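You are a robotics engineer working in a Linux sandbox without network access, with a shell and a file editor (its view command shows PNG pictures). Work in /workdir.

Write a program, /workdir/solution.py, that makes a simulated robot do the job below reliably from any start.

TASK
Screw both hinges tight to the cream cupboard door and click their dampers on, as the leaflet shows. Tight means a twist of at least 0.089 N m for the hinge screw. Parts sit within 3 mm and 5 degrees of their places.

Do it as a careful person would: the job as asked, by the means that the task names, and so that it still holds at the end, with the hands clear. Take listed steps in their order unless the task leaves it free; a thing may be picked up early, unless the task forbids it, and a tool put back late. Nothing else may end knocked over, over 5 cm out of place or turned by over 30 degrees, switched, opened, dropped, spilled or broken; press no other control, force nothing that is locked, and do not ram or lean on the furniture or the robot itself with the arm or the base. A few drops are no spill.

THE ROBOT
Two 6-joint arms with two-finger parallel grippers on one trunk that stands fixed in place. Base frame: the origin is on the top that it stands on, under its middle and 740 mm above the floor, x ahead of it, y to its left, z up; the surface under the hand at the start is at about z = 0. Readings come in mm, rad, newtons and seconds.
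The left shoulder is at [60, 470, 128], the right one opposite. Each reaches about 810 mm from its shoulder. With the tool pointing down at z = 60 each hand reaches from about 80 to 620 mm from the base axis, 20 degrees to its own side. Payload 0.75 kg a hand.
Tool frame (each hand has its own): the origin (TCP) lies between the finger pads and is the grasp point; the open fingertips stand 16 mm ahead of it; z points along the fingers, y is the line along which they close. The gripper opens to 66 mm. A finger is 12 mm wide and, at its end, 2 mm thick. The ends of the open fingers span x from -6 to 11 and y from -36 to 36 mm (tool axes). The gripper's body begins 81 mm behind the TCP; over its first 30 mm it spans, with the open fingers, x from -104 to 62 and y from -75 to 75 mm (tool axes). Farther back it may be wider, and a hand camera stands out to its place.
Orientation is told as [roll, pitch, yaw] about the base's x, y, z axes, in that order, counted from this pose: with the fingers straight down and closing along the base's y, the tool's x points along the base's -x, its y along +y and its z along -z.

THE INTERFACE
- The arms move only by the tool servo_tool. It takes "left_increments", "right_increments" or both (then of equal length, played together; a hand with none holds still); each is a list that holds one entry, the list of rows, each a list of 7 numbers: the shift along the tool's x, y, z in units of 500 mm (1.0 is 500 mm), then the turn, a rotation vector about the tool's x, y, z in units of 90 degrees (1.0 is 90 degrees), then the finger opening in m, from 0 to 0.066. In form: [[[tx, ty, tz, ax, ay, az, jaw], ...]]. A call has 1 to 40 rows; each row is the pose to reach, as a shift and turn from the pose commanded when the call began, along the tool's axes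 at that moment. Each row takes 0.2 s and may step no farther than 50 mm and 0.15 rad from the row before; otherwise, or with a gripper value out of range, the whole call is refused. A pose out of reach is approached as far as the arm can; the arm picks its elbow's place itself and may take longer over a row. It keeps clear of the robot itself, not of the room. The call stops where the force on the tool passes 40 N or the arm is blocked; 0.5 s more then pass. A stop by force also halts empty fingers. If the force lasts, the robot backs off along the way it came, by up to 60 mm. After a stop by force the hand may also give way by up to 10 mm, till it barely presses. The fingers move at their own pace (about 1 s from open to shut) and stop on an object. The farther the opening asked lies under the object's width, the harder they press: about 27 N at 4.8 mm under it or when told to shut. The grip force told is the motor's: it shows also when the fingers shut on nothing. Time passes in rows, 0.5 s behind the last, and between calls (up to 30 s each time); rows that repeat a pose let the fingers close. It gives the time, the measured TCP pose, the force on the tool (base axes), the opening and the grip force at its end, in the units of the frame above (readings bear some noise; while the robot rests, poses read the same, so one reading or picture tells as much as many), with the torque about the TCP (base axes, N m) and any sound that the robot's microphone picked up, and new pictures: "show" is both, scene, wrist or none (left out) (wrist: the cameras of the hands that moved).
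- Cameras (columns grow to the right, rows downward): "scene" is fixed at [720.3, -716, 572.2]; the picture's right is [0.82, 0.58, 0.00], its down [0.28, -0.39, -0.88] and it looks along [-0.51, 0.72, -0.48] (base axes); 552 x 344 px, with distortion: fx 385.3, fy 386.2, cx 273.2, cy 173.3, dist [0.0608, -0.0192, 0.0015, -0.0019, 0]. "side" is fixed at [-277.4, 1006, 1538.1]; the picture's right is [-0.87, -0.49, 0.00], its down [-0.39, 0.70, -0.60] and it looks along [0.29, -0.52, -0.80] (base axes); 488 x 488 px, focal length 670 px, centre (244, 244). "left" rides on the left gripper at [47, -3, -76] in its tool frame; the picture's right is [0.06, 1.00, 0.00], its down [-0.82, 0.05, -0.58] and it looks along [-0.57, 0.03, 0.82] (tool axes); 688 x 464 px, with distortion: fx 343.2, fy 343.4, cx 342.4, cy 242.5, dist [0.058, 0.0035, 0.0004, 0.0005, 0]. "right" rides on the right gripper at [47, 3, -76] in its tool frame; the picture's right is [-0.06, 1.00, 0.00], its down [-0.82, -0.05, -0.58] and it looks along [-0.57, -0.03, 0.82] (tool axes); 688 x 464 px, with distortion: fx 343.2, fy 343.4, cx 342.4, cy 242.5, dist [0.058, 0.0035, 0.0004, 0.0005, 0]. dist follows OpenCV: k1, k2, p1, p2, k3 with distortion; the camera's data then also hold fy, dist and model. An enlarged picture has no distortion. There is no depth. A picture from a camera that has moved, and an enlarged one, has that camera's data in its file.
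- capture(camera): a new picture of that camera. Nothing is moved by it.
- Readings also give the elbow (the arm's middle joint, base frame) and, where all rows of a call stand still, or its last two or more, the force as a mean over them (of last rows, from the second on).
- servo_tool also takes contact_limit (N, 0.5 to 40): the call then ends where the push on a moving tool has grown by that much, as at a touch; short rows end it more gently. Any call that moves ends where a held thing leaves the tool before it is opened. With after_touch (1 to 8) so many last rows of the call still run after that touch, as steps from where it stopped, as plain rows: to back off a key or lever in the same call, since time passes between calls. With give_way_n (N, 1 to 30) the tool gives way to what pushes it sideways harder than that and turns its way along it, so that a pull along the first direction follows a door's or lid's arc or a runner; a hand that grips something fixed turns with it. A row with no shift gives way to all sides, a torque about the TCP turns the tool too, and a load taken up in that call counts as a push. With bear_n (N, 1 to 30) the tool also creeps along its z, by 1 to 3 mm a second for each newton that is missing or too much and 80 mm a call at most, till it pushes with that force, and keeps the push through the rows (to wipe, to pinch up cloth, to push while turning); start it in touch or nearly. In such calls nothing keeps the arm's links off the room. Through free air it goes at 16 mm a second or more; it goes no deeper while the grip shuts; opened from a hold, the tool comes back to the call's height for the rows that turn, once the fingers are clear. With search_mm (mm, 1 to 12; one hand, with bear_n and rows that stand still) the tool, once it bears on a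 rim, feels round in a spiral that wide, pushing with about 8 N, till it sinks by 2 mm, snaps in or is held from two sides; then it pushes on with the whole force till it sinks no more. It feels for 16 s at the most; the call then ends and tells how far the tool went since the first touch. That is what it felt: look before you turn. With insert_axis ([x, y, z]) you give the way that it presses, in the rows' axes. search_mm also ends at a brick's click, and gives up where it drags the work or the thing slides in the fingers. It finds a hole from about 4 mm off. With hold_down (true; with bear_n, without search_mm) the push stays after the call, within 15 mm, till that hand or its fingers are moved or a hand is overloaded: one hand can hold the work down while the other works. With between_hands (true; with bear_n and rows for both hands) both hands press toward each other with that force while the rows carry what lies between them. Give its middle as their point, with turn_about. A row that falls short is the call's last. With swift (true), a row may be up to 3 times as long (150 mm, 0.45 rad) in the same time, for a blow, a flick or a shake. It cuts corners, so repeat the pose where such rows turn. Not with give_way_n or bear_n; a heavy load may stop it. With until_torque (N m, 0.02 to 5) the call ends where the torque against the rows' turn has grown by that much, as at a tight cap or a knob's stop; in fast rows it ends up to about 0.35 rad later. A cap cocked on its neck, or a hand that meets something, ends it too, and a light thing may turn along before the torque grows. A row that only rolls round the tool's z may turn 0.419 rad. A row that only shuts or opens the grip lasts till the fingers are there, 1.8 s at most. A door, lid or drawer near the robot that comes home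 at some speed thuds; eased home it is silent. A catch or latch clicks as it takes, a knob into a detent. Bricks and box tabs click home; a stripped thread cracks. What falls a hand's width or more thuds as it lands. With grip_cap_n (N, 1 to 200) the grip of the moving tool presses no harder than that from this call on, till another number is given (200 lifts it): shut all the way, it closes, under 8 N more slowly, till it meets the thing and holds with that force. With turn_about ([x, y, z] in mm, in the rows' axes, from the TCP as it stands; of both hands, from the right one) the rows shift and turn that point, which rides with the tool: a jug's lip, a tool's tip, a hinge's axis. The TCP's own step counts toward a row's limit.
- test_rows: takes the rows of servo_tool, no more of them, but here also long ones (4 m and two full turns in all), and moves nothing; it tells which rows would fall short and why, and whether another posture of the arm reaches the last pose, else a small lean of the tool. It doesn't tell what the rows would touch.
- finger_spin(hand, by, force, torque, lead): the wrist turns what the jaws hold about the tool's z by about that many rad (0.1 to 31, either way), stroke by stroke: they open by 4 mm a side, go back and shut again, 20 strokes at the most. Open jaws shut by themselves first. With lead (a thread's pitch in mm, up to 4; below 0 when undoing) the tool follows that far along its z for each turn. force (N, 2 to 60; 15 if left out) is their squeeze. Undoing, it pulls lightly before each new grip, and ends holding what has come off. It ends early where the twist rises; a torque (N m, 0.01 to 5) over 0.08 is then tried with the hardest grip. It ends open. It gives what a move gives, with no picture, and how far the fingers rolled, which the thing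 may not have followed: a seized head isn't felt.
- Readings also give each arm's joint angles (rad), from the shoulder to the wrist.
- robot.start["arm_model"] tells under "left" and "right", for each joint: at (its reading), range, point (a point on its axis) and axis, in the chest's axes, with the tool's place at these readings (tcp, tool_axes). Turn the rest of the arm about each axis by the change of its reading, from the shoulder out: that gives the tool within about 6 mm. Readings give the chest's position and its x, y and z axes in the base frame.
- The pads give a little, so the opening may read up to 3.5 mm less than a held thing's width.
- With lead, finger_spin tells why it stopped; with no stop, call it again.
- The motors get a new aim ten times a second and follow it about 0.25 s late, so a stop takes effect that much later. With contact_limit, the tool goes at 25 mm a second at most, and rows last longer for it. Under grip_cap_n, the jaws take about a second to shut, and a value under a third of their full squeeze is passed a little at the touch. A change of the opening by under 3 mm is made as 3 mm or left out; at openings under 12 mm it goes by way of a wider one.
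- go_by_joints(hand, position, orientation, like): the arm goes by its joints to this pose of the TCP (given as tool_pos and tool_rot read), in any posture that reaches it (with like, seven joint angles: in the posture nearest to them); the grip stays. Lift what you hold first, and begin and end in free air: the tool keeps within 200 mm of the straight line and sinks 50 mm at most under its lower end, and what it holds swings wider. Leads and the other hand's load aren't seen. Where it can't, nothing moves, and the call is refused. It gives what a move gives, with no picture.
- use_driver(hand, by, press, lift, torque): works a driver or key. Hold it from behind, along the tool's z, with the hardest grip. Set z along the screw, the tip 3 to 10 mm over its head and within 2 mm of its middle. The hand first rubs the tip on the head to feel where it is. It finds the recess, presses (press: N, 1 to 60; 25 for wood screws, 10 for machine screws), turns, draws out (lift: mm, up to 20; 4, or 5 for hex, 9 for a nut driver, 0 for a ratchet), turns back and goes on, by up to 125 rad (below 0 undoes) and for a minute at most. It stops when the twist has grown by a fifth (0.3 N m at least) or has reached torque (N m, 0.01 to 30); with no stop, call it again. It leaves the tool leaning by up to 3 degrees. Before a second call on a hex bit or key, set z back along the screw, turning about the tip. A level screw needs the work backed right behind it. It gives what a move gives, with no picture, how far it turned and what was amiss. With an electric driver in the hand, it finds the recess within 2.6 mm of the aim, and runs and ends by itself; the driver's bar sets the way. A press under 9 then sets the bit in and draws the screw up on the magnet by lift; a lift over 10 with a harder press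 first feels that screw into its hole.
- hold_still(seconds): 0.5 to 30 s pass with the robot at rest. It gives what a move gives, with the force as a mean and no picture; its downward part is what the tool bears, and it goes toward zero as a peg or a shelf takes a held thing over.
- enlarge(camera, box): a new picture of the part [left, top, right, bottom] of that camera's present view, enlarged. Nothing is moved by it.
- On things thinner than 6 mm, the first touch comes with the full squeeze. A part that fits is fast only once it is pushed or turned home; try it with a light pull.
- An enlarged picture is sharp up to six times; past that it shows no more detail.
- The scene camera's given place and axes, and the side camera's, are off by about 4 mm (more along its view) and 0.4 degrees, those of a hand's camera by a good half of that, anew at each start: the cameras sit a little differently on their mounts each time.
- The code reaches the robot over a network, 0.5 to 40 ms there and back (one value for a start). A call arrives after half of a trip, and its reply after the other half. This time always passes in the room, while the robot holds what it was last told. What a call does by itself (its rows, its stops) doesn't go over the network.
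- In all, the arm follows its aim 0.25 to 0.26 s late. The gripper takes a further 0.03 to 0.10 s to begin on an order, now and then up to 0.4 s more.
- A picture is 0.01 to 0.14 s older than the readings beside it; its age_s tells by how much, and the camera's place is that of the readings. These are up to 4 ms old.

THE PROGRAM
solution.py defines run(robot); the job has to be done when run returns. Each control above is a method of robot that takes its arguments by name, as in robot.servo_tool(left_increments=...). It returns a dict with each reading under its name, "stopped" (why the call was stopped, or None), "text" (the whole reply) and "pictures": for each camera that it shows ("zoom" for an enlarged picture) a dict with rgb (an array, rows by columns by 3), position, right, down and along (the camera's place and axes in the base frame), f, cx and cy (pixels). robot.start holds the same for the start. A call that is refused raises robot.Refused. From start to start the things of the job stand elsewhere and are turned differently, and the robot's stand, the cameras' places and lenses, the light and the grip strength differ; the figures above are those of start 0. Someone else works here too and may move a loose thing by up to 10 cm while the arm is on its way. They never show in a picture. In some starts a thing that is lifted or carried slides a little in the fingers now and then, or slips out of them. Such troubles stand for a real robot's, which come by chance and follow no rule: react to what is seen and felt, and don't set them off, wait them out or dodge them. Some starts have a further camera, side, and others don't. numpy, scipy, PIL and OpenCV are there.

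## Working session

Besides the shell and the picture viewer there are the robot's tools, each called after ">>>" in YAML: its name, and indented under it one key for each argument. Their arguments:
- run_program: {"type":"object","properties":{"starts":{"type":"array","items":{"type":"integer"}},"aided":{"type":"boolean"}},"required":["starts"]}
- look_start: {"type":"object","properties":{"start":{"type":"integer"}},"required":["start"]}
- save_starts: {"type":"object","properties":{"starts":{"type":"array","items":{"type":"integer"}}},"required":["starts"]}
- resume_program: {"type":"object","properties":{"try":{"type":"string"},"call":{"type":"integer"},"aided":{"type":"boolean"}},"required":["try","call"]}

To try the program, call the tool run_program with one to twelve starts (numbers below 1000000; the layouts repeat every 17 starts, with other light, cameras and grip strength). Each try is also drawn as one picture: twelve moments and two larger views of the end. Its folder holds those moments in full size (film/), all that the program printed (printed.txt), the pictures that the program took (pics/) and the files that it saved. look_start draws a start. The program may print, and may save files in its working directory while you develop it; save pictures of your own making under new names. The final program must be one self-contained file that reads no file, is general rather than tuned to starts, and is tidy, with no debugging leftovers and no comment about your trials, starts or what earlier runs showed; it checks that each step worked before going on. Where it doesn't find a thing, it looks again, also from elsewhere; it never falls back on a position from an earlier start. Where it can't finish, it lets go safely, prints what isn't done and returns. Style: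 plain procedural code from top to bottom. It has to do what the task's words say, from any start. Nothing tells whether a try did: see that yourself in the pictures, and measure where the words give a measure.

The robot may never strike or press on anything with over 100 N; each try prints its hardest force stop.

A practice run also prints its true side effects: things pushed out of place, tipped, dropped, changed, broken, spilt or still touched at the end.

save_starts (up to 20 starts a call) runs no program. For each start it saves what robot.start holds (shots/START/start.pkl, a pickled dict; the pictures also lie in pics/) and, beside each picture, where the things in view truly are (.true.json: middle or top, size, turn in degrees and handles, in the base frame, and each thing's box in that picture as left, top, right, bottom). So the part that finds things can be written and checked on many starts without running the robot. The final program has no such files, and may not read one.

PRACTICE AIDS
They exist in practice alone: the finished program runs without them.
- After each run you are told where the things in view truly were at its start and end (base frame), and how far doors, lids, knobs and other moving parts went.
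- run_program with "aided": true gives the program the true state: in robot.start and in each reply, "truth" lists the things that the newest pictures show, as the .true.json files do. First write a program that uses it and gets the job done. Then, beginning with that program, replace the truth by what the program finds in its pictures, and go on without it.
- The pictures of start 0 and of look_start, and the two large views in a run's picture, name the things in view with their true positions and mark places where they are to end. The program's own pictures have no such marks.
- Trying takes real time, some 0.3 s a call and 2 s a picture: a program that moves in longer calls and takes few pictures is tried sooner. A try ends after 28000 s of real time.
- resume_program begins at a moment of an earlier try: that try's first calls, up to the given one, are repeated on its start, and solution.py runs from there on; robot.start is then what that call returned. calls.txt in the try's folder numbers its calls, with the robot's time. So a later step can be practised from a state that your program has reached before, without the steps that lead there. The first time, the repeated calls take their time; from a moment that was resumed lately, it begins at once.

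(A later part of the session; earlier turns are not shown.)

```bash
cd /workdir && cat src/b_motion.py
```

```text
# ---------------------------------------------------------------- moving an arm

SAG = np.array([0, -1.2, -9.5, 0, 0, 0]) * 1e-3
SAG_PER_LOAD = np.array([0, -2.6, 0, -17, -8, 0]) * 1e-3
FRICTION = np.array([4.5, 4.1, 7.0, 1.5, 1.0, 4.0]) * 1e-3
FRICTION_PER_LOAD = np.array([0, 1.13, 0, 0, 0, 0]) * 1e-3
COMPLIANCE = np.array([13.2, 3.0, 4.0, 13.6, 6.5, 80.0]) * 1e-3      # rad for each N m
STEP = np.array([1.6, 1.6, 2.5, 0.4, 0.4, 2.5]) * 1e-3      # the least that a joint can be moved by


def new_arm(side, reply):
    arm = dict(side=side, base=np.eye(4), offset=np.zeros(6), flex=np.zeros(6), mount=MOUNT[side],
               drag=np.zeros((2, 6)), jaw=66.0, load=np.zeros((0, 4)), views=[], fit=np.zeros(24), synced=False)
    take_readings(arm, reply)
    arm['aim'] = arm['q'] + lag(arm, arm['q'], np.zeros(6))
    return arm


def take_readings(arm, reply):
    side = arm['side']
    rotation = Rotation.from_euler('xyz', reply[side + '_tool_rot']).as_matrix() @ DOWN
    arm['bent'] = 1 if reply[side + '_joint angles'][5] >= 0 else -1
    arm['q'] = backward(side, pose(reply[side + '_tool_pos'], rotation), arm['bent'])
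    arm['width'] = float(reply[side + '_grip_width'])
    arm['reply'] = reply


def lag(arm, q, way):
    """How far the aim has to lead each joint that moves this way (-1, 0 or 1) against sag and friction."""
    weight = loads(arm['side'], q)
    learned = (arm['drag'][0] * (1 - way) + arm['drag'][1] * (1 + way)) / 2
    return (SAG + SAG_PER_LOAD * weight + (FRICTION + FRICTION_PER_LOAD * abs(weight)) * way + learned
            + strain(arm, q, UP * arm.get('weight', 0)))


def strain(arm, q, force, point=(0, 0, 0)):
    """How far the aim has to lead the joints for a point of the tool to push with this force."""
    elbow, wrist, tool, axes = chain(arm['side'], q)
    levers = apply(tool, point) - np.array([SHOULDER[arm['side']]] * 2 + [elbow] + [wrist] * 3)
    return COMPLIANCE * (axes * np.cross(levers / 1000, force)).sum(1)


def synchronise(robot, arm):
    """Gives the motors a known aim again after a call that changed it. For free air only."""
    aim = arm['q'] + lag(arm, arm['q'], np.zeros(6))
    tool = forward(arm['side'], aim)
    angles = Rotation.from_matrix(tool[:3, :3] @ DOWN).as_euler('xyz')
    try:
        reply = robot.go_by_joints(hand=arm['side'], position=tool[:3, 3].tolist(), orientation=angles.tolist(),
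                                   like=list(arm['reply'][arm['side'] + '_joint angles']))
    except robot.Refused:
        return
    take_readings(arm, reply)
    arm['aim'], arm['synced'] = aim, not reply['stopped']


def lose_aim(arm):
    arm['aim'], arm['synced'] = arm['q'] + lag(arm, arm['q'], np.zeros(6)), False


def play(robot, arm, aims, **options):
    """Sends the motors through these aims, one a row. False if the arm was stopped on its way."""
    side, steps, last = arm['side'], [], arm['aim']
    for aim in aims:
        change = gap(forward(side, aim), forward(side, last))
        count = int(max(norm(change[:3]) / 42, norm(change[3:]) / 0.13, abs(aim - last).max() / 0.13)) + 1
        steps += [last + (aim - last) * (i + 1) / count for i in range(count)]
        last = aim
    while steps:
        origin, rows = inverse(forward(side, arm['aim'])), []
        while steps and len(rows) < 40 and (not rows or norm(rows[-1][3:6]) < 1.6):
            arm['aim'] = steps.pop(0)
            row = origin @ forward(side, arm['aim'])
            rows.append(np.r_[row[:3, 3] / 500, turn_vector(row[:3, :3]) / (np.pi / 2), arm['jaw'] / 1000].tolist())
        reply = robot.servo_tool(**{side + '_increments': [rows]}, **options)
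        take_readings(arm, reply)
        if reply['stopped'] or any('out of reach' in key for key in reply):
            lose_aim(arm)
            return False
    return True


def leads(arm, start, path):
    """The aims that take the joints from start through a list of readings, ahead by their lag."""
    aims, way, last = [], np.zeros(6), start
    for i, q in enumerate(path):
        ahead = path[min(i + 1, len(path) - 1)] - last
        moving = abs(ahead) > STEP
        way, last = np.where(moving, np.sign(ahead), way), np.where(moving, q, last)
        aims.append(q + lag(arm, q, way))
    return aims


def eased(count):
    """Fractions of a way that starts briskly and ends gently."""
    t = np.arange(1, count + 1) / count
    return 1 - (1 - t) ** 2 * (1 + t)


def swing(robot, arm, stops):
    """Turns the joints evenly through a list of readings, and learns their lag at its end anew."""
    path, last = [], arm['q']
    for q in stops:
        change = q - last
        length = norm(gap(forward(arm['side'], q), forward(arm['side'], last))[:3])
        path += [last + change * t for t in eased(int(max(abs(change).max() / 0.1, length / 32)) + 2)]
        last = q
    if not play(robot, arm, leads(arm, arm['q'], path)):
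        return False
    miss = np.clip(last - arm['q'], -0.008, 0.008) * (abs(change) > 0.04)
    arm['drag'] += miss * np.array([np.where(change < 0, 0.4, 0.15), np.where(change > 0, 0.4, 0.15)])
    return True


def slide(robot, arm, goal, speed=12.0):
    """Moves the tool along a straight line, by about speed mm a row."""
    here = tool_now(arm)
    change = gap(goal, here)
    count = int(max(norm(change[:3]), norm(change[3:]) * 200) / speed) + 2
    path = [joints_for(arm, nudged(here, change * t)) for t in eased(count)]
    return all(within_range(q, 0.0) for q in path) and play(robot, arm, leads(arm, arm['q'], path))


def rise(robot, arm, height, speed=12.0):
    return slide(robot, arm, shifted(tool_now(arm), UP * height), speed)


def hover(robot, arm, goal, point=(0, 0, 16), tolerance=0.6, tries=6):
    """Comes down on the goal from above, again and again, till a point of the tool is right over its place.

    The joints stick and slip on short ways, but end alike after like strokes.
    """
    aside = np.cross(UP, level(arm['q'][0]))
    correction, hub = np.zeros(6), pose(point)
    for attempt in range(tries):
        end = nudged(goal @ hub, correction) @ inverse(hub)
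        path = [joints_for(arm, shifted(end, UP * up + aside * off))
                for up, off in ((16, 3), (20, 7), (20, 3.5), (18, 0), (13.5, 0), (9, 0), (4.5, 0), (0, 0))]
        if not all(within_range(q, 0.0) for q in path) or not play(robot, arm, leads(arm, arm['q'], path)):
            return False
        miss = gap(goal @ hub, tool_now(arm) @ hub)
        if norm(miss[:2]) < tolerance * (1 + 0.12 * attempt) and abs(miss[2]) < 2.5:
            return True
        correction += miss * (0.9 if attempt == 0 else 0.5)
    return norm(miss[:2]) < 3 * tolerance


def push(robot, arm, shift, speed=3.0, **options):
    """Moves the aim on by a shift. Against something firm the tool then presses about 1 N for each mm."""
    here = tool_now(arm)
    change = joints_for(arm, shifted(here, shift)) - joints_for(arm, here)
    count = int(norm(shift) / speed) + 1
    return play(robot, arm, [arm['aim'] + change * (i + 1) / count for i in range(count)], **options)


def set_jaw(robot, arm, width, **options):
    """Opens or shuts the fingers and waits till they rest."""
    arm['jaw'] = float(width)
    for _ in range(4):
        before = arm['width']
        play(robot, arm, [arm['aim']] * 3, **options)
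        if abs(arm['width'] - width) < 1.0 or abs(arm['width'] - before) < 0.4:
            break
```

```bash
cd /workdir && cat src/c_door.py
```

```text
# ---------------------------------------------------------------- pictures


def project(picture, points, camera=None):
    camera = picture['pose'] if camera is None else camera
    local = (np.asarray(points, float) - camera[:3, 3]) @ camera[:3, :3]
    depth = np.maximum(local[..., 2], 1e-3)
    x, y = local[..., 0] / depth, local[..., 1] / depth
    if 'dist' in picture:
        k1, k2, p1, p2, k3 = picture['dist']
        r2 = np.minimum(x * x + y * y, 4)
        scale = 1 + r2 * (k1 + r2 * (k2 + r2 * k3))
        x, y = x * scale + 2 * p1 * x * y + p2 * (r2 + 2 * x * x), y * scale + p1 * (r2 + 2 * y * y) + 2 * p2 * x * y
    return np.stack([picture['f'] * x + picture['cx'], picture.get('fy', picture['f']) * y + picture['cy']], -1)


def rays(picture, pixels):
    matrix = np.array([[picture['f'], 0, picture['cx']], [0, picture.get('fy', picture['f']), picture['cy']], [0, 0, 1]])
    flat = cv2.undistortPoints(np.array(pixels, float).reshape(-1, 1, 2), matrix,
                               np.array(picture.get('dist', np.zeros(5)), float)).reshape(-1, 2)
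    return np.c_[flat, np.ones(len(flat))] @ picture['pose'][:3, :3].T


def on_plane(picture, pixels, height):
    eye, ways = picture['pose'][:3, 3], rays(picture, pixels)
    return eye + ways * ((height - eye[2]) / np.minimum(ways[:, 2], -0.05))[:, None]


def sample(image, pixels):
    """The image's values at these pixels, and zero outside of it."""
    flat = np.clip(pixels, -9, 9999).astype(np.float32).reshape(-1, 2)
    block = np.vstack([flat, np.zeros((-len(flat) % 512, 2), np.float32)]).reshape(-1, 512, 2)
    values = cv2.remap(image, block, None, cv2.INTER_LINEAR)
    return values.reshape((-1,) + image.shape[2:])[:len(flat)].reshape(pixels.shape[:-1] + image.shape[2:])


def blurred(image, sigma):
    return cv2.GaussianBlur(np.asarray(image, np.float32), (0, 0), sigma)


def finger_points(width, sign):
    """Corners of one finger in the tool frame."""
    sections = [(16, -2.6, 6.9, 1.8), (-10, -7, 12, 9), (-45, -16, 20, 24), (-81, -20, 20, 26)]
    return np.array([[x, sign * (width / 2 + y), z] for z, x0, x1, thick in sections
                     for x in (x0, x1) for y in (0, thick)], float)


def dress(picture, arm):
    """Adds the camera's true pose, and a mask of what the hand's own fingers leave free."""
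    picture = dict(picture, pose=camera_now(arm))
    free = np.ones(picture['rgb'].shape[:2], np.uint8)
    for sign in (-1, 1):
        corners = project(picture, finger_points(arm['width'], sign)[:12], arm['mount'])
        cv2.fillConvexPoly(free, cv2.convexHull(np.clip(corners, -9999, 9999).astype(np.int32)), 0)
    picture['free'] = cv2.erode(free, np.ones((9, 9), np.uint8), borderValue=0).astype(np.float32)
    return picture


def look(robot, arm):
    return dress(robot.capture(camera=arm['side'])['pictures'][arm['side']], arm)


def zoom(robot, arm, centre, radius):
    """An enlarged picture of the ball round a point, or None if that is out of view."""
    lens, camera = robot.start['pictures'][arm['side']], camera_now(arm)
    middle = project(lens, centre, camera)
    half = max(39.0, lens['f'] * radius / max((centre - camera[:3, 3]) @ camera[:3, 2], 30))
    size = np.array(lens['rgb'].shape[1::-1])
    if np.any(middle < 0) or np.any(middle > size):
        return None
    half = np.minimum([1.48 * half, half], size / 2)
    middle = np.clip(middle, half, size - half)
    box = np.r_[middle - half, middle + half].round().astype(int).tolist()
    return dress(robot.enlarge(camera=arm['side'], box=box)['pictures']['zoom'], arm)


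# ---------------------------------------------------------------- the door, and calibration on it

DOOR_HALF = np.array([123.0, 173.0])
DOOR_TOP = 18.0
BORES = np.array([[-100.5, 100.0, DOOR_TOP], [-100.5, -100.0, DOOR_TOP]])
BORE_RADIUS = 17.4
SCREW_PLACES = np.array([[6.0, 24.0, 0.0], [6.0, -24.0, 0.0]])       # from the middle of a cup
PILOTS = (BORES[:, None] + SCREW_PLACES).reshape(-1, 3)
CALIBRATION_SPREAD = np.r_[[0.04] * 6, [0.001, 0.002, 0.003, 0.02, 0.02, 0.02],
                           [3, 3, 5, 0.005, 0.005, 0.005], [60, 60, 5, 0.008, 0.008, 0.05]]


def ring(centre, radius, count):
    angles = np.arange(count) * 2 * np.pi / count
    outward = np.c_[np.cos(angles), np.sin(angles), np.zeros(count)]
    return np.asarray(centre, float) + radius * outward, outward


def outline(corners, height, spacing):
    """Points along a counter-clockwise polygon, with their outward normals."""
    points, normals = [], []
    for a, b in zip(np.array(corners, float), np.roll(corners, -1, 0)):
        count = max(1, int(round(norm(b - a) / spacing)))
        for t in (np.arange(count) + 0.5) / count:
            points.append([*(a + (b - a) * t), height])
            normals.append(np.array([b[1] - a[1], a[0] - b[0], 0]) / norm(b - a))
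    return np.array(points), np.array(normals)


def rectangle(x0, x1, y0, y1):
    return [(x0, y0), (x1, y0), (x1, y1), (x0, y1)]


def door_edges():
    """Points on the rim of the door's top face, with normals that point away from the cream."""
    parts = [outline(rectangle(-DOOR_HALF[0], DOOR_HALF[0], -DOOR_HALF[1], DOOR_HALF[1]), DOOR_TOP, 6.5)]
    for bore in BORES:
        points, outward = ring(bore, BORE_RADIUS, 28)
        parts.append((points, -outward))
    return np.vstack([p for p, _ in parts]), np.vstack([n for _, n in parts])


def edge_normals(picture, points, normals, tangents, camera=None):
    """The pixels of edge points and the edges' normals in the picture."""
    pixels = project(picture, points, camera)
    along = project(picture, points + 0.3 * tangents, camera) - pixels
    across = np.stack([along[..., 1], -along[..., 0]], -1) / (norm(along, axis=-1)[..., None] + 1e-9)
    side = ((project(picture, points + 0.3 * normals, camera) - pixels) * across).sum(-1)
    return pixels, across * np.where(side < 0, -1, 1)[..., None]


def peaks(strength, offsets):
    """For each row the offset of its highest value, finer than the sampling, and that value."""
    best = np.clip(strength.argmax(1), 1, len(offsets) - 2)
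    a, b, c = (strength[np.arange(len(best)), best + k] for k in (-1, 0, 1))
    fine = np.clip(0.5 * (a - c) / np.minimum(a - 2 * b + c, -1e-6), -1, 1)
    return offsets[best] + fine * (offsets[1] - offsets[0]), b


def find_pilots(picture, camera, green, cream):
    """Which pilot holes show as dark dots near their expected pixels, and where."""
    found, pixels = [], []
    for i, expected in enumerate(project(picture, PILOTS, camera)):
        radius = picture['f'] * 2.3 / max((PILOTS[i] - camera[:3, 3]) @ camera[:3, 2], 30)
        half = int(2 * radius + 7)
        x, y = expected.round().astype(int) - half
        patch = green[max(y, 0):max(y + 2 * half + 1, 0), max(x, 0):max(x + 2 * half + 1, 0)]
        if patch.shape != (2 * half + 1, 2 * half + 1):
            continue
        labels, count = ndimage.label(patch < 0.8 * cream)
        for label in range(1, count + 1):
            dot = labels == label
            if dot.sum() != dot[1:-1, 1:-1].sum() or dot.sum() > 12 * radius ** 2 + 20:
                continue
            dot = ndimage.binary_dilation(dot, iterations=2)
            around = np.median(patch[ndimage.binary_dilation(dot) & ~dot])
            weights = np.clip(around - patch, 0, 0.5 * around) * dot + 1e-9
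            centre = np.array(ndimage.center_of_mass(weights))[::-1] + (x, y)
            if norm(centre - expected) < 4:
                found.append(i)
                pixels.append(centre)
    return found, np.array(pixels).reshape(-1, 2)


def swing_onto_door(picture, green, cream, points, normals):
    """Turns the camera till the door's rim lies between cream and table."""
    rgb, camera = picture['rgb'].astype(np.float32), picture['pose']
    red = (rgb[..., 0] > 1.2 * rgb[..., 2]) & (green < 0.8 * cream)
    for width, step, count in ((7.5, 0.044, 3), (3.75, 0.017, 2)):
        inner, outer = blurred(green > 0.85 * cream, width / 3), blurred(red, width / 3)
        span = np.arange(-count, count + 1) * step
        cameras = [camera @ pose(rotation=turn(v)) for v in grid(span, span, span)]
        camera = max(cameras, key=lambda c: (sample(inner, project(picture, points - normals * width, c))
                                             * sample(outer, project(picture, points + normals * width, c))).sum())
    return camera


def locate_camera(picture, rough):
    """The camera's pose from the door's rim, bores and pilot holes, with its weights; None if it is unsure."""
    green, camera = blurred(picture['rgb'][..., 1], 0.7), picture['pose']
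    points, normals = door_edges()
    tangents = np.cross(normals, UP)
    face = project(picture, grid(np.linspace(-80, 100, 8), np.linspace(-150, 150, 8), [DOOR_TOP]))
    face = face[sample(picture['free'], face) > 0.5]
    if len(face) < 6:
        return None
    cream = np.percentile(sample(green, face), 80)
    if rough:
        camera = swing_onto_door(picture, green, cream, points, normals)
    for reach in (16, 12, 8, 5, 3, 2)[0 if rough else 2:]:
        pixels, across = edge_normals(picture, points, normals, tangents, camera)
        offsets = np.arange(-reach - 3, reach + 3.01, 0.5)
        profile = sample(green, pixels[:, None] + offsets[:, None] * across[:, None])
        inside = np.c_[np.repeat(profile[:, :1], 3, 1), profile[:, :-7]] > 0.8 * cream
        drop = (profile[:, :-4] - profile[:, 4:]) * inside * (1 - 0.3 * abs(offsets[2:-2]) / (reach + 3))
        offset, strength = peaks(drop, offsets[2:-2])
        seen = pixels + offset[:, None] * across
        beyond = sample(picture['rgb'], seen + 3 * across).astype(float)
        good = ((strength > 0.08 * cream) & (abs(offset) < reach) & (sample(picture['free'], seen) > 0.9)
                & (beyond[:, 0] > 1.15 * beyond[:, 2]))
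        if good.sum() < 40:
            return None
        pilots, dots = find_pilots(picture, camera, green, cream) if reach < 6 else ([], np.zeros((0, 2)))

        def errors(change):
            moved = nudged(camera, change * [1, 1, 1, 0.01, 0.01, 0.01])
            return np.r_[((project(picture, points[good], moved) - seen[good]) * across[good]).sum(1),
                         2 * (project(picture, PILOTS[pilots], moved) - dots).ravel(), 0.003 * change]

        fit = least_squares(errors, np.zeros(6), loss='cauchy', f_scale=reach / 5, max_nfev=12)
        camera = nudged(camera, fit.x * [1, 1, 1, 0.01, 0.01, 0.01])
    if np.median(abs(fit.fun)) > 0.35:
        return None
    information = fit.jac.T @ fit.jac / 0.4 ** 2
    spread = np.linalg.inv(information) + np.diag([0.1, 0.1, 0.1, 0.06, 0.06, 0.06]) ** 2
    return camera, np.linalg.cholesky(np.linalg.inv(spread)).T * [1, 1, 1, 100, 100, 100]


def set_calibration(arm, fit):
    values = fit * CALIBRATION_SPREAD
    arm.update(fit=fit, offset=values[:6], flex=values[6:12],
               mount=MOUNT[arm['side']] @ pose(values[12:15], turn(values[15:18])),
               base=pose(values[18:21], turn(values[21:24])) @ arm['first base'])


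def calibrate(arm):
    """Fits joint offsets, flex, camera mount and the arm's place to all its views of the door."""
    def errors(fit):
        set_calibration(arm, fit)
        return np.concatenate([fit] + [weights @ gap(tool_at(arm, q) @ arm['mount'], camera)
                                       for q, camera, weights in arm['views']])

    fit = least_squares(errors, arm['fit'], loss='soft_l1', f_scale=2.0, max_nfev=10, ftol=1e-3)
    set_calibration(arm, fit.x)
    return np.median(abs(fit.fun[24:]))


def find_door(picture):
    """The door's rough pose, from the largest cream patch of about its size; None without one."""
    cells = grid(np.arange(200, 680, 3), np.arange(-400, 400, 3), [DOOR_TOP]).reshape(160, -1, 3)
    pixels = project(picture, cells)
    rgb = sample(picture['rgb'], pixels).astype(np.float32)
    bright = np.percentile(rgb[..., 1][rgb[..., 1] > 0], 93)
    cream = (rgb[..., 1] > 0.75 * bright) & (rgb[..., 1] > 0.88 * rgb[..., 0]) & (rgb[..., 2] < 0.97 * rgb[..., 1])
    hidden = sample(picture['free'], pixels) < 0.5
    votes = np.where(hidden, 0, np.where(cream, 1, -1)).astype(np.float32)
    size = (2 * DOOR_HALF[::-1] / 3).astype(int)
    score = cv2.blur(votes, tuple(size), borderType=cv2.BORDER_CONSTANT)
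    best = np.unravel_index(score.argmax(), score.shape)
    return pose(cells[best] * [1, 1, 0]) if score.max() > 0.25 else None
```

```bash
cd /workdir && cat src/d_parts.py; cat dev.py; cat m.py; cat viz.py show.py lst.py build.sh
```

```text
# ---------------------------------------------------------------- the shapes of the parts

FLANGE = 2.0
HINGE_TILT = np.radians(12)
HINGE_ARM_TOP = 16.0
SOCKET = -49.7
DAMPER_TOP = 17.3
SCREW_LENGTH = 15.0
HEAD_HEIGHT = 4.0
SCREW_TILT = np.radians(9)


def edge_model(parts):
    points, normals = (np.vstack(column) for column in zip(*parts))
    return points, normals, np.cross(normals, UP)


def hinge_edges():
    """The edges of a hinge's upper faces. Its origin is on the flange over the cup; its arm runs along -x."""
    half = [(19.4, 11.7), (14, 28.5), (12.5, 31), (10, 32), (1.5, 32), (-1, 30.7), (-2.2, 28.3), (-5.8, 19),
            (-15.6, 14.2), (-17.3, 12.5)]
    flange = outline([(x, -y) for x, y in half[::-1]] + half, 0, 3.0)
    pocket = outline(rectangle(-13.2, 12.2, -9.5, 9.5), 0, 3.0)
    parts = [(points[points[:, 0] > limit], normals[points[:, 0] > limit])
             for (points, normals), limit in ((flange, -17), (pocket, -6))]
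    parts += [outline(rectangle(-88.3, -20.3, -8.4, 8.4), HINGE_ARM_TOP, 3.0),
              outline(rectangle(SOCKET - 7.2, SOCKET + 7.2, -4.5, 4.5), HINGE_ARM_TOP, 3.0)]
    parts += [ring(place, 3.05, 14) for place in SCREW_PLACES]
    parts += [ring([x, 0, HINGE_ARM_TOP], 3.4, 14) for x in (-66, -81)]
    return edge_model(parts)


def hinge_lying(position, yaw, tilted, floor=0.0):
    """A hinge that rests on its cup and on the end of its arm, or level on a bar."""
    height, tilt = (17.0, HINGE_TILT) if tilted else (14.0, 0.0)
    return pose([position[0], position[1], floor + height], about_z(yaw) @ about_y(-tilt))


# ---------------------------------------------------------------- fitting shapes to pictures


def contrast(picture, sigma):
    """The picture's colours on a scale where equal ratios are equal steps, with hue stressed."""
    red, green, blue = np.log(blurred(picture['rgb'], sigma) + 12).transpose(2, 0, 1)
    return np.dstack([green, 2.5 * (red - green), 1.5 * (green - blue)])


def fit_edges(pictures, model, frame, spread, reaches=(3.0, 1.5, 0.8, 0.5)):
    """Moves a frame till its model's edges lie on those in the pictures.

    spread tells how far the frame may be off along and about its own axes; reaches are in mm.
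    Returns the frame and the share of the edges in view that were found.
    """
    images = [contrast(picture, 1.0) for picture in pictures]
    change, share = np.zeros(6), 0.0

    def moved(values):
        return frame @ pose(values[:3] * spread[:3], turn(values[3:] * spread[3:]))

    for reach in reaches:
        placed, matches, in_view = moved(change), [], 0
        for picture, image in zip(pictures, images):
            local, normals, tangents = model(apply(inverse(placed), picture['pose'][:3, 3]))
            points = apply(placed, local)
            pixels, across = edge_normals(picture, points, normals @ placed[:3, :3].T, tangents @ placed[:3, :3].T)
            scale = picture['f'] / np.mean((points - picture['pose'][:3, 3]) @ picture['pose'][:3, 2])
            span = max(reach * scale, 2.0)
            offsets = np.linspace(-span, span, int(4 * span) + 1)
            line = pixels[:, None] + offsets[:, None] * across[:, None]
            step = norm(sample(image, line + 1.2 * across[:, None]) - sample(image, line - 1.2 * across[:, None]), axis=-1)
            offset, strength = peaks(np.minimum(step, 0.15 + 0.3 * step) * (1 - 0.5 * (offsets / span) ** 2), offsets)
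            visible = sample(picture['free'], line[:, [0, -1]]).min(1) > 0.9
            good = visible & (strength > 0.04) & (abs(offset) < 0.9 * span)
            in_view += visible.sum()
            matches.append((picture, local[good], (pixels + offset[:, None] * across)[good], across[good] / scale))
        if sum(len(match[1]) for match in matches) < 12:
            return frame, 0.0

        def errors(values):
            return np.concatenate([((project(picture, apply(moved(values), local)) - seen) * across).sum(1)
                                   for picture, local, seen, across in matches])

        def cost(values):
            miss = errors(values) / (reach / 4)
            return np.r_[np.sign(miss) * np.sqrt(np.log1p(miss ** 2)), values]

        change = least_squares(cost, change, max_nfev=10).x
        share = np.sum(abs(errors(change)) < 0.6 * reaches[-1]) / in_view
    return moved(change), share


HINGE_EDGES = hinge_edges()


def hinge_model(eye):
    """The edges of the hinge that its own arm does not hide from an eye in its frame."""
    points = HINGE_EDGES[0]
    seen = np.ones(len(points), bool)
    for height in (2.0, 9.0, HINGE_ARM_TOP):
        crossing = points + (eye - points) * (height / max(eye[2], 30.0))
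        seen &= (points[:, 2] > 1) | (crossing[:, 0] > -17) | (abs(crossing[:, 1]) > 9.5)
    return [column[seen] for column in HINGE_EDGES]


def silhouette(solids, eye, spacing):
    """The outline, as an eye sees it, of convex solids that are each given by their corner points."""
    view = (solids[0].mean(0) - eye) / norm(solids[0].mean(0) - eye)
    right = np.cross(view, np.eye(3)[abs(view).argmin()])
    axes = np.array([right, np.cross(view, right)]) / norm(right)

    def flat(points):
        return ((points - eye) @ axes.T / ((points - eye) @ view)[:, None] * 1000).astype(np.float32)

    hulls = [solid[cv2.convexHull(flat(solid), returnPoints=False).ravel()] for solid in solids]
    edges = []
    for hull in hulls:
        sides = np.roll(hull, -1, 0) - hull
        ends = np.cumsum(norm(sides, axis=1))
        marks = np.arange(spacing / 2, ends[-1], spacing)
        side = np.searchsorted(ends, marks)
        tangents = sides[side] / norm(sides[side], axis=1)[:, None]
        points = hull[side] + sides[side] - tangents * (ends[side] - marks)[:, None]
        others = [flat(other) for other in hulls if other is not hull]
        clear = [all(cv2.pointPolygonTest(other, tuple(p.tolist()), True) < -1 for other in others) for p in flat(points)]
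        edges.append(np.c_[points, np.cross(tangents, view), tangents][clear])
    return np.hsplit(np.vstack(edges), 3)


def turned_solid(profile):
    return np.vstack([ring([0, 0, z], radius, 16)[0] for z, radius in profile])


SCREW_SOLIDS = [turned_solid([(0, 4.5), (2.7, 4.5), (3.6, 4.0), (HEAD_HEIGHT, 3.2)]),
                turned_solid([(0, 2.35), (1.5 - SCREW_LENGTH, 2.35), (-SCREW_LENGTH, 1.65)])]


def screw_model(eye):
    """A screw's outline. Its origin is under its head, and its tip points along -z."""
    return silhouette(SCREW_SOLIDS, eye, 0.7)


BIT_SOLIDS = [turned_solid([(0, 0.9), (6.5, 2.9), (23.5, 2.9)]), turned_solid([(23.5, 3.4), (60, 3.4)])]


def bit_model(eye):
    """The outline of the driver's bit, from its tip upward."""
    edges = silhouette(BIT_SOLIDS, eye, 0.7)
    return [column[edges[0][:, 2] < 26] for column in edges]


def screw_lying(position, yaw, floor=0.0):
    """A screw that rests on the rim of its head and on its tip, which points along the yaw."""
    return pose([position[0], position[1], floor + 4.4], about_z(yaw) @ about_y(SCREW_TILT - np.pi / 2))


def edge_maps(picture, shrink):
    """How clear an edge the shrunk picture has at each pixel, for eight directions of its normal."""
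    image = cv2.resize(contrast(picture, max(0.6, 0.6 * shrink)), None, fx=1 / shrink, fy=1 / shrink, interpolation=cv2.INTER_AREA)
    free = cv2.resize(picture['free'].astype(np.float32), image.shape[1::-1], interpolation=cv2.INTER_AREA)
    dx, dy = (cv2.Sobel(image, cv2.CV_32F, *order, scale=0.125) for order in ((1, 0), (0, 1)))
    slopes = np.array([norm(dx * np.cos(a) + dy * np.sin(a), axis=-1) for a in np.arange(8) * np.pi / 8])
    clear = np.maximum(slopes - 1.5 * np.roll(slopes, 4, 0), 0)
    return clear / (clear + 0.03) * free


def search(picture, model, frames, radius, step, lying=True):
    """Slides each frame's model about the picture by up to radius mm. Gives (score, frame) pairs, the best first."""
    eye = picture['pose'][:3, 3]
    scale = picture['f'] / ((frames[0][:3, 3] - eye) @ picture['pose'][:3, 2])
    shrink = max(1.0, step * scale)
    half = int(radius * scale / shrink) + 1
    maps = np.pad(edge_maps(picture, shrink), ((0, 0), (half, half), (half, half)))
    size, results = 2 * half + 1, []
    for frame in frames:
        local, normals, tangents = model(apply(inverse(frame), eye))
        pixels, across = edge_normals(picture, apply(frame, local), normals @ frame[:3, :3].T, tangents @ frame[:3, :3].T)
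        ways = np.round(np.arctan2(across[:, 1], across[:, 0]) * 8 / np.pi).astype(int) % 8
        total = np.zeros((size, size), np.float32)
        for (x, y), way in zip(np.round((pixels + 0.5) / shrink - 0.5).astype(int), ways):
            if 0 <= y <= maps.shape[1] - size and 0 <= x <= maps.shape[2] - size:
                total += maps[way, y:y + size, x:x + size]
        offset = (np.array(np.unravel_index(total.argmax(), total.shape))[::-1] - half) * shrink
        pixel = project(picture, frame[:3, 3]) + offset
        depth = (frame[:3, 3] - eye) @ picture['pose'][:3, 2]
        place = on_plane(picture, pixel, frame[2, 3])[0] if lying else eye + rays(picture, pixel)[0] * depth
        results.append((total.max() / len(local), pose(place, frame[:3, :3])))
    return sorted(results, key=lambda result: -result[0])


def crossing(sights):
    """The point nearest to several lines of sight, each given by its eye and a point on it."""
    ways = [(point - eye) / norm(point - eye) for eye, point in sights]
    across = [np.eye(3) - np.outer(way, way) for way in ways]
    return np.linalg.solve(sum(across), sum(matrix @ eye for matrix, (eye, _) in zip(across, sights)))


# ---- dev only
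import pickle, time, os
np.set_printoptions(precision=2,suppress=True,linewidth=200)
LOG=[]; PICS=[]
class Spy:
    def __init__(s,robot,n=0): s.r=robot; s.start=robot.start; s.Refused=robot.Refused; s.n=n; s.truth=robot.start.get('truth'); s.t=robot.start.get('time')
    def __getattr__(s,name):
        def f(**k):
            s.n+=1
            r=getattr(s.r,name)(**k)
            if 'time' in r: s.t=r['time']
            LOG.append((s.n,name,k,{a:b for a,b in r.items() if a not in('pictures',)}))
            return r
        return f
def keep(robot,tag,p,**k):
    if p is not None: PICS.append(dict(p,tag=tag,n=robot.n,free=p['free'].astype(np.uint8),**k))
    return p
def save(robot,name,state):
    pickle.dump((robot.n,state,{k:{a:b for a,b in v.items()} for k,v in robot.start['pictures'].items()}),open(f'{name}.pkl','wb')); print('saved',name,'call',robot.n,'t',robot.t)
def load(robot,path):
    n,state,pics=pickle.load(open(path,'rb')); s=Spy(robot,n); s.start=dict(robot.start,pictures=pics); return s,state
def dump():
    pickle.dump(LOG,open('log.pkl','wb')); pickle.dump(PICS,open('pics.pkl','wb'))
def say(robot,arm,tag='',goal=None,point=(0,0,16)):
    r=arm['reply']; h=arm['side']; t=tool_now(arm)
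    print(robot.n,tag,h[0],'p',apply(t,point),'' if goal is None else 'miss %s %s'%(apply(t,point)-apply(goal,point),np.degrees(gap(t,goal)[3:])),'F',r[h+'_ft_force'],'w',r[h+'_grip_width'],r[h+'_gripper_force'],r['stopped'] or '')
def aimed(target,R,dist,spot=(-.25,0,.97)):
    return pose(np.array(target)-R@np.array(spot)*dist-R@np.array([47,0,-76]),R)
def go(robot,arm,G,up=0):
    q=joints_for(arm,G)
    if not within_range(q): print('unreachable',q); return False
    st=[joints_for(arm,shifted(tool_now(arm),UP*up)),joints_for(arm,shifted(G,UP*up))] if up else []
    return swing(robot,arm,[s for s in st if within_range(s)]+[q])
def leaned(yaw,toward,angle):
    """fingers swung toward this heading by the angle"""
    return turn(np.cross(-UP,level(toward))*angle)@attitude(yaw)
rad=np.radians
def nearest(arm,cands):
    c=[(abs(joints_for(arm,G)-arm['q']).sum()+pen,i) for i,(G,pen) in enumerate(cands) if within_range(joints_for(arm,G),.08)]
    return cands[min(c)[1]][0] if c else None
def view(robot,arm,P,d=150):
    G=nearest(arm,[(aimed(P,leaned(rad(y),rad(t),rad(a)),d),a*.1) for y in range(0,360,30) for t in range(0,360,45) for a in(0,15,30)])
    return go(robot,arm,G,30)
def stroke(robot,arm,end,below=()):
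    aside=np.cross(UP,level(arm['q'][0]))
    path=[joints_for(arm,shifted(end,UP*up+aside*off)) for up,off in ((10,0),(16,3),(20,7),(20,3.5),(18,0),(13.5,0),(9,0),(4.5,0),(0,0))+tuple((b,0) for b in below)]
    return play(robot,arm,leads(arm,arm['q'],path))
def hov(robot,arm,goal,point,tol=.4,tries=6):
    correction,hub=np.zeros(6),pose(point)
    for attempt in range(tries):
        end=nudged(goal@hub,correction)@inverse(hub); stroke(robot,arm,end)
        miss=gap(goal@hub,tool_now(arm)@hub); print('   stroke',miss[:3])
        if norm(miss[:2])<tol*(1+.12*attempt) and abs(miss[2])<2.5: break
        correction+=miss*(.9 if attempt==0 else .5)
    return end
def roll_to(robot,arm,angle,pre=0,post=0,step=.41,**opt):
    d=angle-arm['aim'][5]; n=int(abs(d)/step)+1
    rows=[[0,0,0,0,0,float(d*t/(np.pi/2)),arm['jaw']/1000] for t in [0]*pre+[(i+1)/n for i in range(n)]+[1]*post]
    r=robot.servo_tool(**{arm['side']+'_increments':[rows]},**opt); take_readings(arm,r)
    arm['aim']=arm['aim']+np.r_[0,0,0,0,0,d]
    return r
def sight(p,model,F,radius):
    sc,F=search(p,model,[F],radius,.3,False)[0]
    F,sh=fit_edges([p],model,F,np.array([1,1,1,.03,.03,.001]),(1.,.6,.4))
    return F,sc,sh
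def run(robot):
    robot,arms=load(robot,'/workdir/runs/031_start6/st.pkl')
    try: main(robot,arms)
    finally: dump()
def main(robot,arms):
    L,R=arms['left'],arms['right']; R['weight']=3.3
    D=np.array([430,30,0.]); P=np.array([-94.41,75.91,34.6]); b=heading(P+D-SHOULDER['right'])
    tip=np.array([143.49,-1.75,-1.32]); Rg=attitude(b,rad(-90)); G=pose(P-Rg@tip,Rg)
    L['jaw']=66; set_jaw(robot,L,66)
    end=hov(robot,R,shifted(G,UP*4),tip,.5); say(robot,R,'hover',G,tip)
    keep(robot,'h',zoom(robot,L,P,20))
    save(robot,'hov',(arms,end,G,tip))
    stroke(robot,R,end,(-3,-6,-8)); say(robot,R,'plunge',G,tip); keep(robot,'h',zoom(robot,L,P,20))
    a0=R['aim']
    for F in(3,6,9,12,15):
        play(robot,R,[a0+strain(R,R['q'],-UP*f,tip) for f in(F-2,F-1,F,F,F,F)]); say(robot,R,'F%d'%F,G,tip); print('    ',(R['aim']-R['q'])*1000,R['reply']['right_moment'],R['reply']['text'].split('chest axes')[1].split('\n',1)[1:])
        keep(robot,'h',zoom(robot,L,P,20))
    r=robot.hold_still(seconds=3); take_readings(R,r); say(robot,R,'wait',G,tip); print(R['reply']['text'].split('chest axes')[1].split('\n',1)[1:])
    keep(robot,'h',zoom(robot,L,P,20))
    save(robot,'st',(arms,end,G,tip))
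from lib import *
def pics(run,tag=None): return [p for p in pickle.load(open(f'runs/{run}/pics.pkl','rb')) if tag is None or p['tag'] in (tag if isinstance(tag,(list,tuple)) else [tag])]
def sheet(ims,cols=2,scale=1.,out='v/a.png'):
    ims=[cv2.resize(np.ascontiguousarray(i),None,fx=scale,fy=scale,interpolation=cv2.INTER_CUBIC if scale>1 else cv2.INTER_AREA) for i in ims]
    h=max(i.shape[0] for i in ims); w=max(i.shape[1] for i in ims); rows=(len(ims)+cols-1)//cols
    M=np.zeros((rows*h,cols*w,3),np.uint8)
    for k,i in enumerate(ims): M[k//cols*h:k//cols*h+i.shape[0],k%cols*w:k%cols*w+i.shape[1]]=i if i.ndim==3 else i[...,None]
    cv2.imwrite(out,M[...,::-1])
def dots(p,P,col=(0,255,0),im=None,r=1):
    im=p['rgb'].copy() if im is None else im
    for u in project(p,P).reshape(-1,2):
        if abs(u).max()<5000: cv2.circle(im,tuple((u*16).astype(int).tolist()),int(r*16),col,-1,cv2.LINE_AA,4)
    return im
def flat(p,F,x0,x1,y0,y1,s=8,g=10):
    xs=np.arange(x0,x1,1/s); ys=np.arange(y1,y0,-1/s); X,Y=np.meshgrid(xs,ys)
    im=np.ascontiguousarray(sample(p['rgb'],project(p,apply(F,np.stack([X,Y,0*X],-1)))))
    if g:
        for x in np.arange(np.ceil(x0/g)*g,x1,g):
            for y in np.arange(np.ceil(y0/g)*g,y1,g): cv2.drawMarker(im,(int(round((x-x0)*s)),int(round((y1-y)*s))),(0,255,0),cv2.MARKER_CROSS,15 if x==0 and y==0 else 5)
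    return im
def tri(obs):
    A=np.zeros((3,3));b=np.zeros(3);L=[]
    for p,u in obs:
        d=rays(p,u)[0]; d/=norm(d); M=np.eye(3)-np.outer(d,d); A+=M; b+=M@p['pose'][:3,3]; L.append((M,p['pose'][:3,3]))
    x=np.linalg.solve(A,b); return x,[round(norm(M@(x-o)),2) for M,o in L]
from viz import *
import sys
P=pics(sys.argv[1]); sheet([p['rgb'] for p in P],2,float(sys.argv[2]) if len(sys.argv)>2 else 1.)
print([(p['tag'],p['n']) for p in P])
import json,glob,sys,pickle
for s in sorted(int(p.split('/')[1]) for p in glob.glob('shots/*')):
    th={}
    for f in glob.glob(f'shots/{s}/pics/*.true.json'):
        for t in json.load(open(f))['things']:
            th[(t['name'],tuple(t['centre']))]=t
    st=pickle.load(open(f'shots/{s}/start.pkl','rb'))
    print('==',s,{c:list(p['position']) for c,p in st['pictures'].items() if c in('scene','side')},st['left_tool_pos'],st['right_tool_pos'])
    for k in sorted(th):
        t=th[k]; print('  ',t['name'][:34],t['centre'],t.get('size'),t.get('yaw'),t.get('tilt'),t.get('now',''))
cd /workdir; cat src/[a-y]_*.py dev.py m.py > solution.py; cat src/[a-y]_*.py dev.py > lib.py; python3 -c "import solution"
```

View /workdir/start0/pics/000_scene.png

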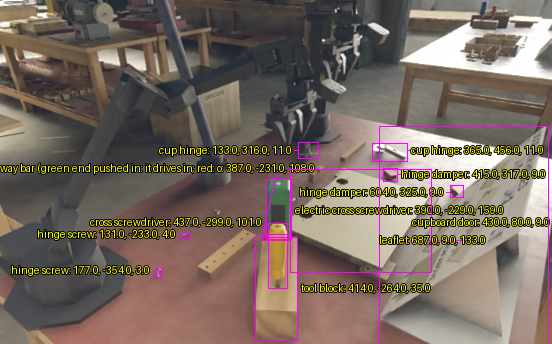

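```bash
cd /workdir && ls runs && cat runs/032_start6/printed.txt | head -60; ls runs/032_start6; tail -22 runs/032_start6/calls.txt; python3 lst.py | sed -n 1,60p
```

```text
002_start1
003_start1
004_start1
005_start1
005_start2
005_start6
006_start0
006_start11
006_start6
007_start6
007_start7
008_start6
009_start6
010_start6
011_start1
011_start6
012_start6
013_start6
014_start6
015_start6
016_start6
017_start6
018_start6
019_start6
020_start6
021_start6
022_start6
023_start6
024_start6
025_start6
026_start6
027_start6
028_start6
029_start6
030_start6
031_start6
032_start6
   stroke [ 0.88 -1.46 -3.  ]
   stroke [-0.17 -0.86 -0.24]
   stroke [-0.87 -0.48  0.27]
   stroke [-0.05 -0.04 -0.13]
331 hover r p [-94.36  75.95  38.73] miss [0.05 0.04 4.13] [ 0.13 -0.14  0.11] F [1.3, 2.7, 1.3] w 41.6 32.6 
saved hov call 332 t 445.8
333 plunge r p [-93.95  75.48  31.41] miss [ 0.46 -0.43 -3.19] [ 0.22  0.23 -0.09] F [0.1, 0.4, 3.2] w 41.6 32.3 
335 F3 r p [-93.63  75.95  31.32] miss [ 0.78  0.04 -3.28] [ 0.45 -0.07 -0.03] F [-1.4, -1.5, 3.7] w 41.6 32.7 
     [-4.7  -8.94 -5.35  0.13  0.4   1.43] [-0.02, 0.11, -0.05] []
337 F6 r p [-91.56  74.93  30.44] miss [ 2.85 -0.98 -4.16] [ 0.33 -0.3  -0.04] F [-2.1, -2.2, 6.4] w 41.8 33.1 
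     [-1.   -4.84 -0.58  5.87  6.34  3.34] [-0.22, -0.11, -0.02] []
339 F9 r p [-97.29  77.24  29.52] miss [-2.88  1.33 -5.08] [0.51 0.32 0.31] F [1.1, 3.1, 6.0] w 41.8 33.1 
     [-8.64  0.11  4.02  3.51  9.77 -3.69] [0.31, -0.01, 0.03] []
341 F12 r p [-95.16  75.12  27.42] miss [-0.75 -0.79 -7.18] [0.33 0.5  0.01] F [1.3, 0.8, 7.9] w 41.8 32.9 
     [-4.14  4.36  6.65  2.27 13.62 -3.79] [0.33, -0.21, 0.07] []
343 F15 r p [-97.37  74.62  23.43] miss [ -2.96  -1.29 -11.17] [-0.11  0.7   0.17] F [0.7, 4.2, 7.8] w 41.8 33.2 
     [-6.92  5.79 10.01  2.58 15.15 -2.65] [0.54, -0.12, 0.01] []
345 wait r p [-95.58  71.27  19.76] miss [ -1.17  -4.64 -14.84] [-0.58  0.95 -0.12] F [0.8, 1.7, 7.2] w 41.6 32.5 
[]
saved st call 346 t 460.9
calls.txt
film
film.png
hov.pkl
log.pkl
pics
pics.pkl
printed.txt
solution.py
st.pkl
325 434.8 s enlarge
326 434.8 s capture
327 436.6 s servo_tool
328 438.9 s servo_tool
329 441.2 s servo_tool
330 443.5 s servo_tool
331 445.8 s servo_tool
332 445.8 s enlarge
333 448.8 s servo_tool
334 448.8 s enlarge
335 450.5 s servo_tool
336 450.5 s enlarge
337 452.2 s servo_tool
338 452.2 s enlarge
339 454.0 s servo_tool
340 454.0 s enlarge
341 455.7 s servo_tool
342 455.7 s enlarge
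343 457.4 s servo_tool
344 457.4 s enlarge
345 460.9 s hold_still
346 460.9 s enlarge
== 0 {'scene': [np.float64(720.3), np.float64(-716.0), np.float64(572.2)], 'side': [np.float64(-277.4), np.float64(1006.0), np.float64(1538.1)]} [279.7, 217.0, 296.1] [286.3, -17.5, 209.3]
   cross screwdriver [437.0, -299.0, 101.0] [32.0, 28.0, 190.0] -58.0 1 
   cup hinge [133.0, 316.0, 11.0] [64.0, 108.0, 30.0] -147.0 12 
   cup hinge [365.0, 456.0, 11.0] [64.0, 108.0, 30.0] 85.0 12 
   cupboard door [430.0, 80.0, 9.0] [346.0, 246.0, 18.0] -90.0 0 
   electric cross screwdriver [390.0, -229.0, 159.0] [42.0, 42.0, 134.0] -57.0 0 
   hinge damper [415.0, 317.0, 9.0] [23.0, 55.0, 17.0] 52.0 0 
   hinge damper [604.0, 325.0, 9.0] [23.0, 55.0, 17.0] 45.0 0 
   hinge screw [131.0, -233.0, 4.0] [9.0, 9.0, 19.0] 65.0 80 
   hinge screw [177.0, -354.0, 3.0] [9.0, 9.0, 19.0] -100.0 80 
   hinge screw [259.0, 43.0, 3.0] [9.0, 9.0, 19.0] 24.0 80 
   leaflet [687.0, 9.0, 133.0] [420.0, 193.0, 265.0] -90.0 0 
   tool block [414.0, -264.0, 35.0] [190.0, 70.0, 70.0] -58.0 0 
   way bar (green end pushed in: it d [387.0, -231.0, 108.0] None None None 5.0
== 1 {'scene': [np.float64(-336.5), np.float64(-544.7), np.float64(405.5)], 'side': [np.float64(-22.9), np.float64(872.0), np.float64(1100.3)]} [322.2, 145.1, 238.1] [320.9, -144.7, 211.4]
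   cross screwdriver [379.0, -416.0, 101.0] [32.0, 28.0, 190.0] -96.0 1 
   cup hinge [152.0, -45.0, 11.0] [64.0, 108.0, 30.0] -5.0 12 
   cup hinge [264.0, 358.0, 15.0] [64.0, 108.0, 30.0] -117.0 0 
   cupboard door [430.0, -20.0, 9.0] [346.0, 246.0, 18.0] -90.0 0 
   electric cross screwdriver [386.0, -332.0, 159.0] [42.0, 42.0, 134.0] -96.0 0 
   electric cross screwdriver shaft [387.0, -333.0, 55.0] None None None 0.0
   hinge damper [388.0, 436.0, 9.0] [23.0, 55.0, 17.0] -35.0 0 
   hinge damper [560.0, 271.0, 9.0] [23.0, 55.0, 17.0] 54.0 0 
   hinge screw [137.0, -145.0, 3.0] [9.0, 9.0, 19.0] -65.0 80 
   hinge screw [192.0, -305.0, 3.0] [9.0, 9.0, 19.0] -22.0 80 
   hinge screw [207.0, -244.0, 3.0] [9.0, 9.0, 19.0] -126.0 80 
   hinge screw [318.0, -244.0, 3.0] [9.0, 9.0, 19.0] 6.0 80 
   leaflet [701.0, -7.0, 133.0] [420.0, 193.0, 265.0] -90.0 0 
   tool block [383.0, -375.0, 35.0] [190.0, 70.0, 70.0] -96.0 0 
   way bar (green end pushed in: it d [382.0, -332.0, 108.0] None None None 5.0
== 2 {'scene': [np.float64(-35.8), np.float64(-666.1), np.float64(901.6)], 'side': [np.float64(1202.1), np.float64(-93.9), np.float64(1153.6)]} [350.0, 41.1, 209.8] [352.1, -224.2, 211.7]
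   cross screwdriver [407.0, -369.0, 101.0] [32.0, 28.0, 190.0] -101.0 1 
   cup hinge [214.0, 290.0, 15.0] [64.0, 108.0, 30.0] 109.0 0 
   cup hinge [443.0, 388.0, 11.0] [64.0, 108.0, 30.0] 108.0 12 
   cupboard door [430.0, -20.0, 9.0] [346.0, 246.0, 18.0] -90.0 0 
   electric cross screwdriver [421.0, -286.0, 159.0] [42.0, 42.0, 134.0] -101.0 0 
   electric cross screwdriver shaft [422.0, -286.0, 55.0] None None None 0.0
   hinge damper [186.0, 37.0, 9.0] [23.0, 55.0, 17.0] -37.0 0 
   hinge damper [408.0, 202.0, 9.0] [23.0, 55.0, 17.0] -174.0 0 
   hinge screw [188.0, -405.0, 3.0] [9.0, 9.0, 19.0] -177.0 80 
   hinge screw [412.0, -506.0, 3.0] [9.0, 9.0, 19.0] 8.0 80 
   leaflet [689.0, 12.0, 133.0] [420.0, 193.0, 265.0] -89.0 0 
   tool block [415.0, -328.0, 35.0] [190.0, 70.0, 70.0] -101.0 0 
   way bar (green end pushed in: it d [417.0, -285.0, 108.0] None None None 5.0
== 4 {'scene': [np.float64(104.1), np.float64(906.0), np.float64(380.6)], 'side': [np.float64(-407.6), np.float64(-654.6), np.float64(1112.9)]} [366.4, 201.5, 211.7] [339.5, -93.0, 210.3]
   cross screwdriver [440.0, -392.0, 101.0] [32.0, 28.0, 190.0] -54.0 1 
   cup hinge [261.0, 223.0, 15.0] [64.0, 108.0, 30.0] 72.0 0 
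   cup hinge [333.0, 342.0, 11.0] [64.0, 108.0, 30.0] 69.0 12 
   cupboard door [430.0, -20.0, 9.0] [346.0, 246.0, 18.0] -90.0 0 
   electric cross screwdriver [390.0, -324.0, 159.0] [42.0, 42.0, 134.0] -54.0 0 
   electric cross screwdriver shaft [390.0, -324.0, 55.0] None None None 0.0
   hinge damper [393.0, 233.0, 9.0] [23.0, 55.0, 17.0] -41.0 0 
   hinge damper [503.0, 262.0, 9.0] [23.0, 55.0, 17.0] -50.0 0 
   hinge screw [156.0, -214.0, 3.0] [9.0, 9.0, 19.0] -104.0 80 
   leaflet [692.0, -52.0, 133.0] [420.0, 193.0, 265.0] -90.0 0 
   tool block [416.0, -359.0, 35.0] [190.0, 70.0, 70.0] -54.0 0 
   way bar (green end pushed in: it d [386.0, -327.0, 108.0] None None None 5.0
== 5 {'scene': [np.float64(904.3), np.float64(-381.3), np.float64(685.3)], 'side': [np.float64(184.0), np.float64(-917.3), np.float64(384.3)]} [377.0, 178.6, 210.6] [331.2, -120.1, 249.8]
   cross screwdriver [409.0, -402.0, 101.0] [32.0, 28.0, 190.0] -82.0 1 
   cup hinge [134.0, 137.0, 11.0] [64.0, 108.0, 30.0] 73.0 12 
```

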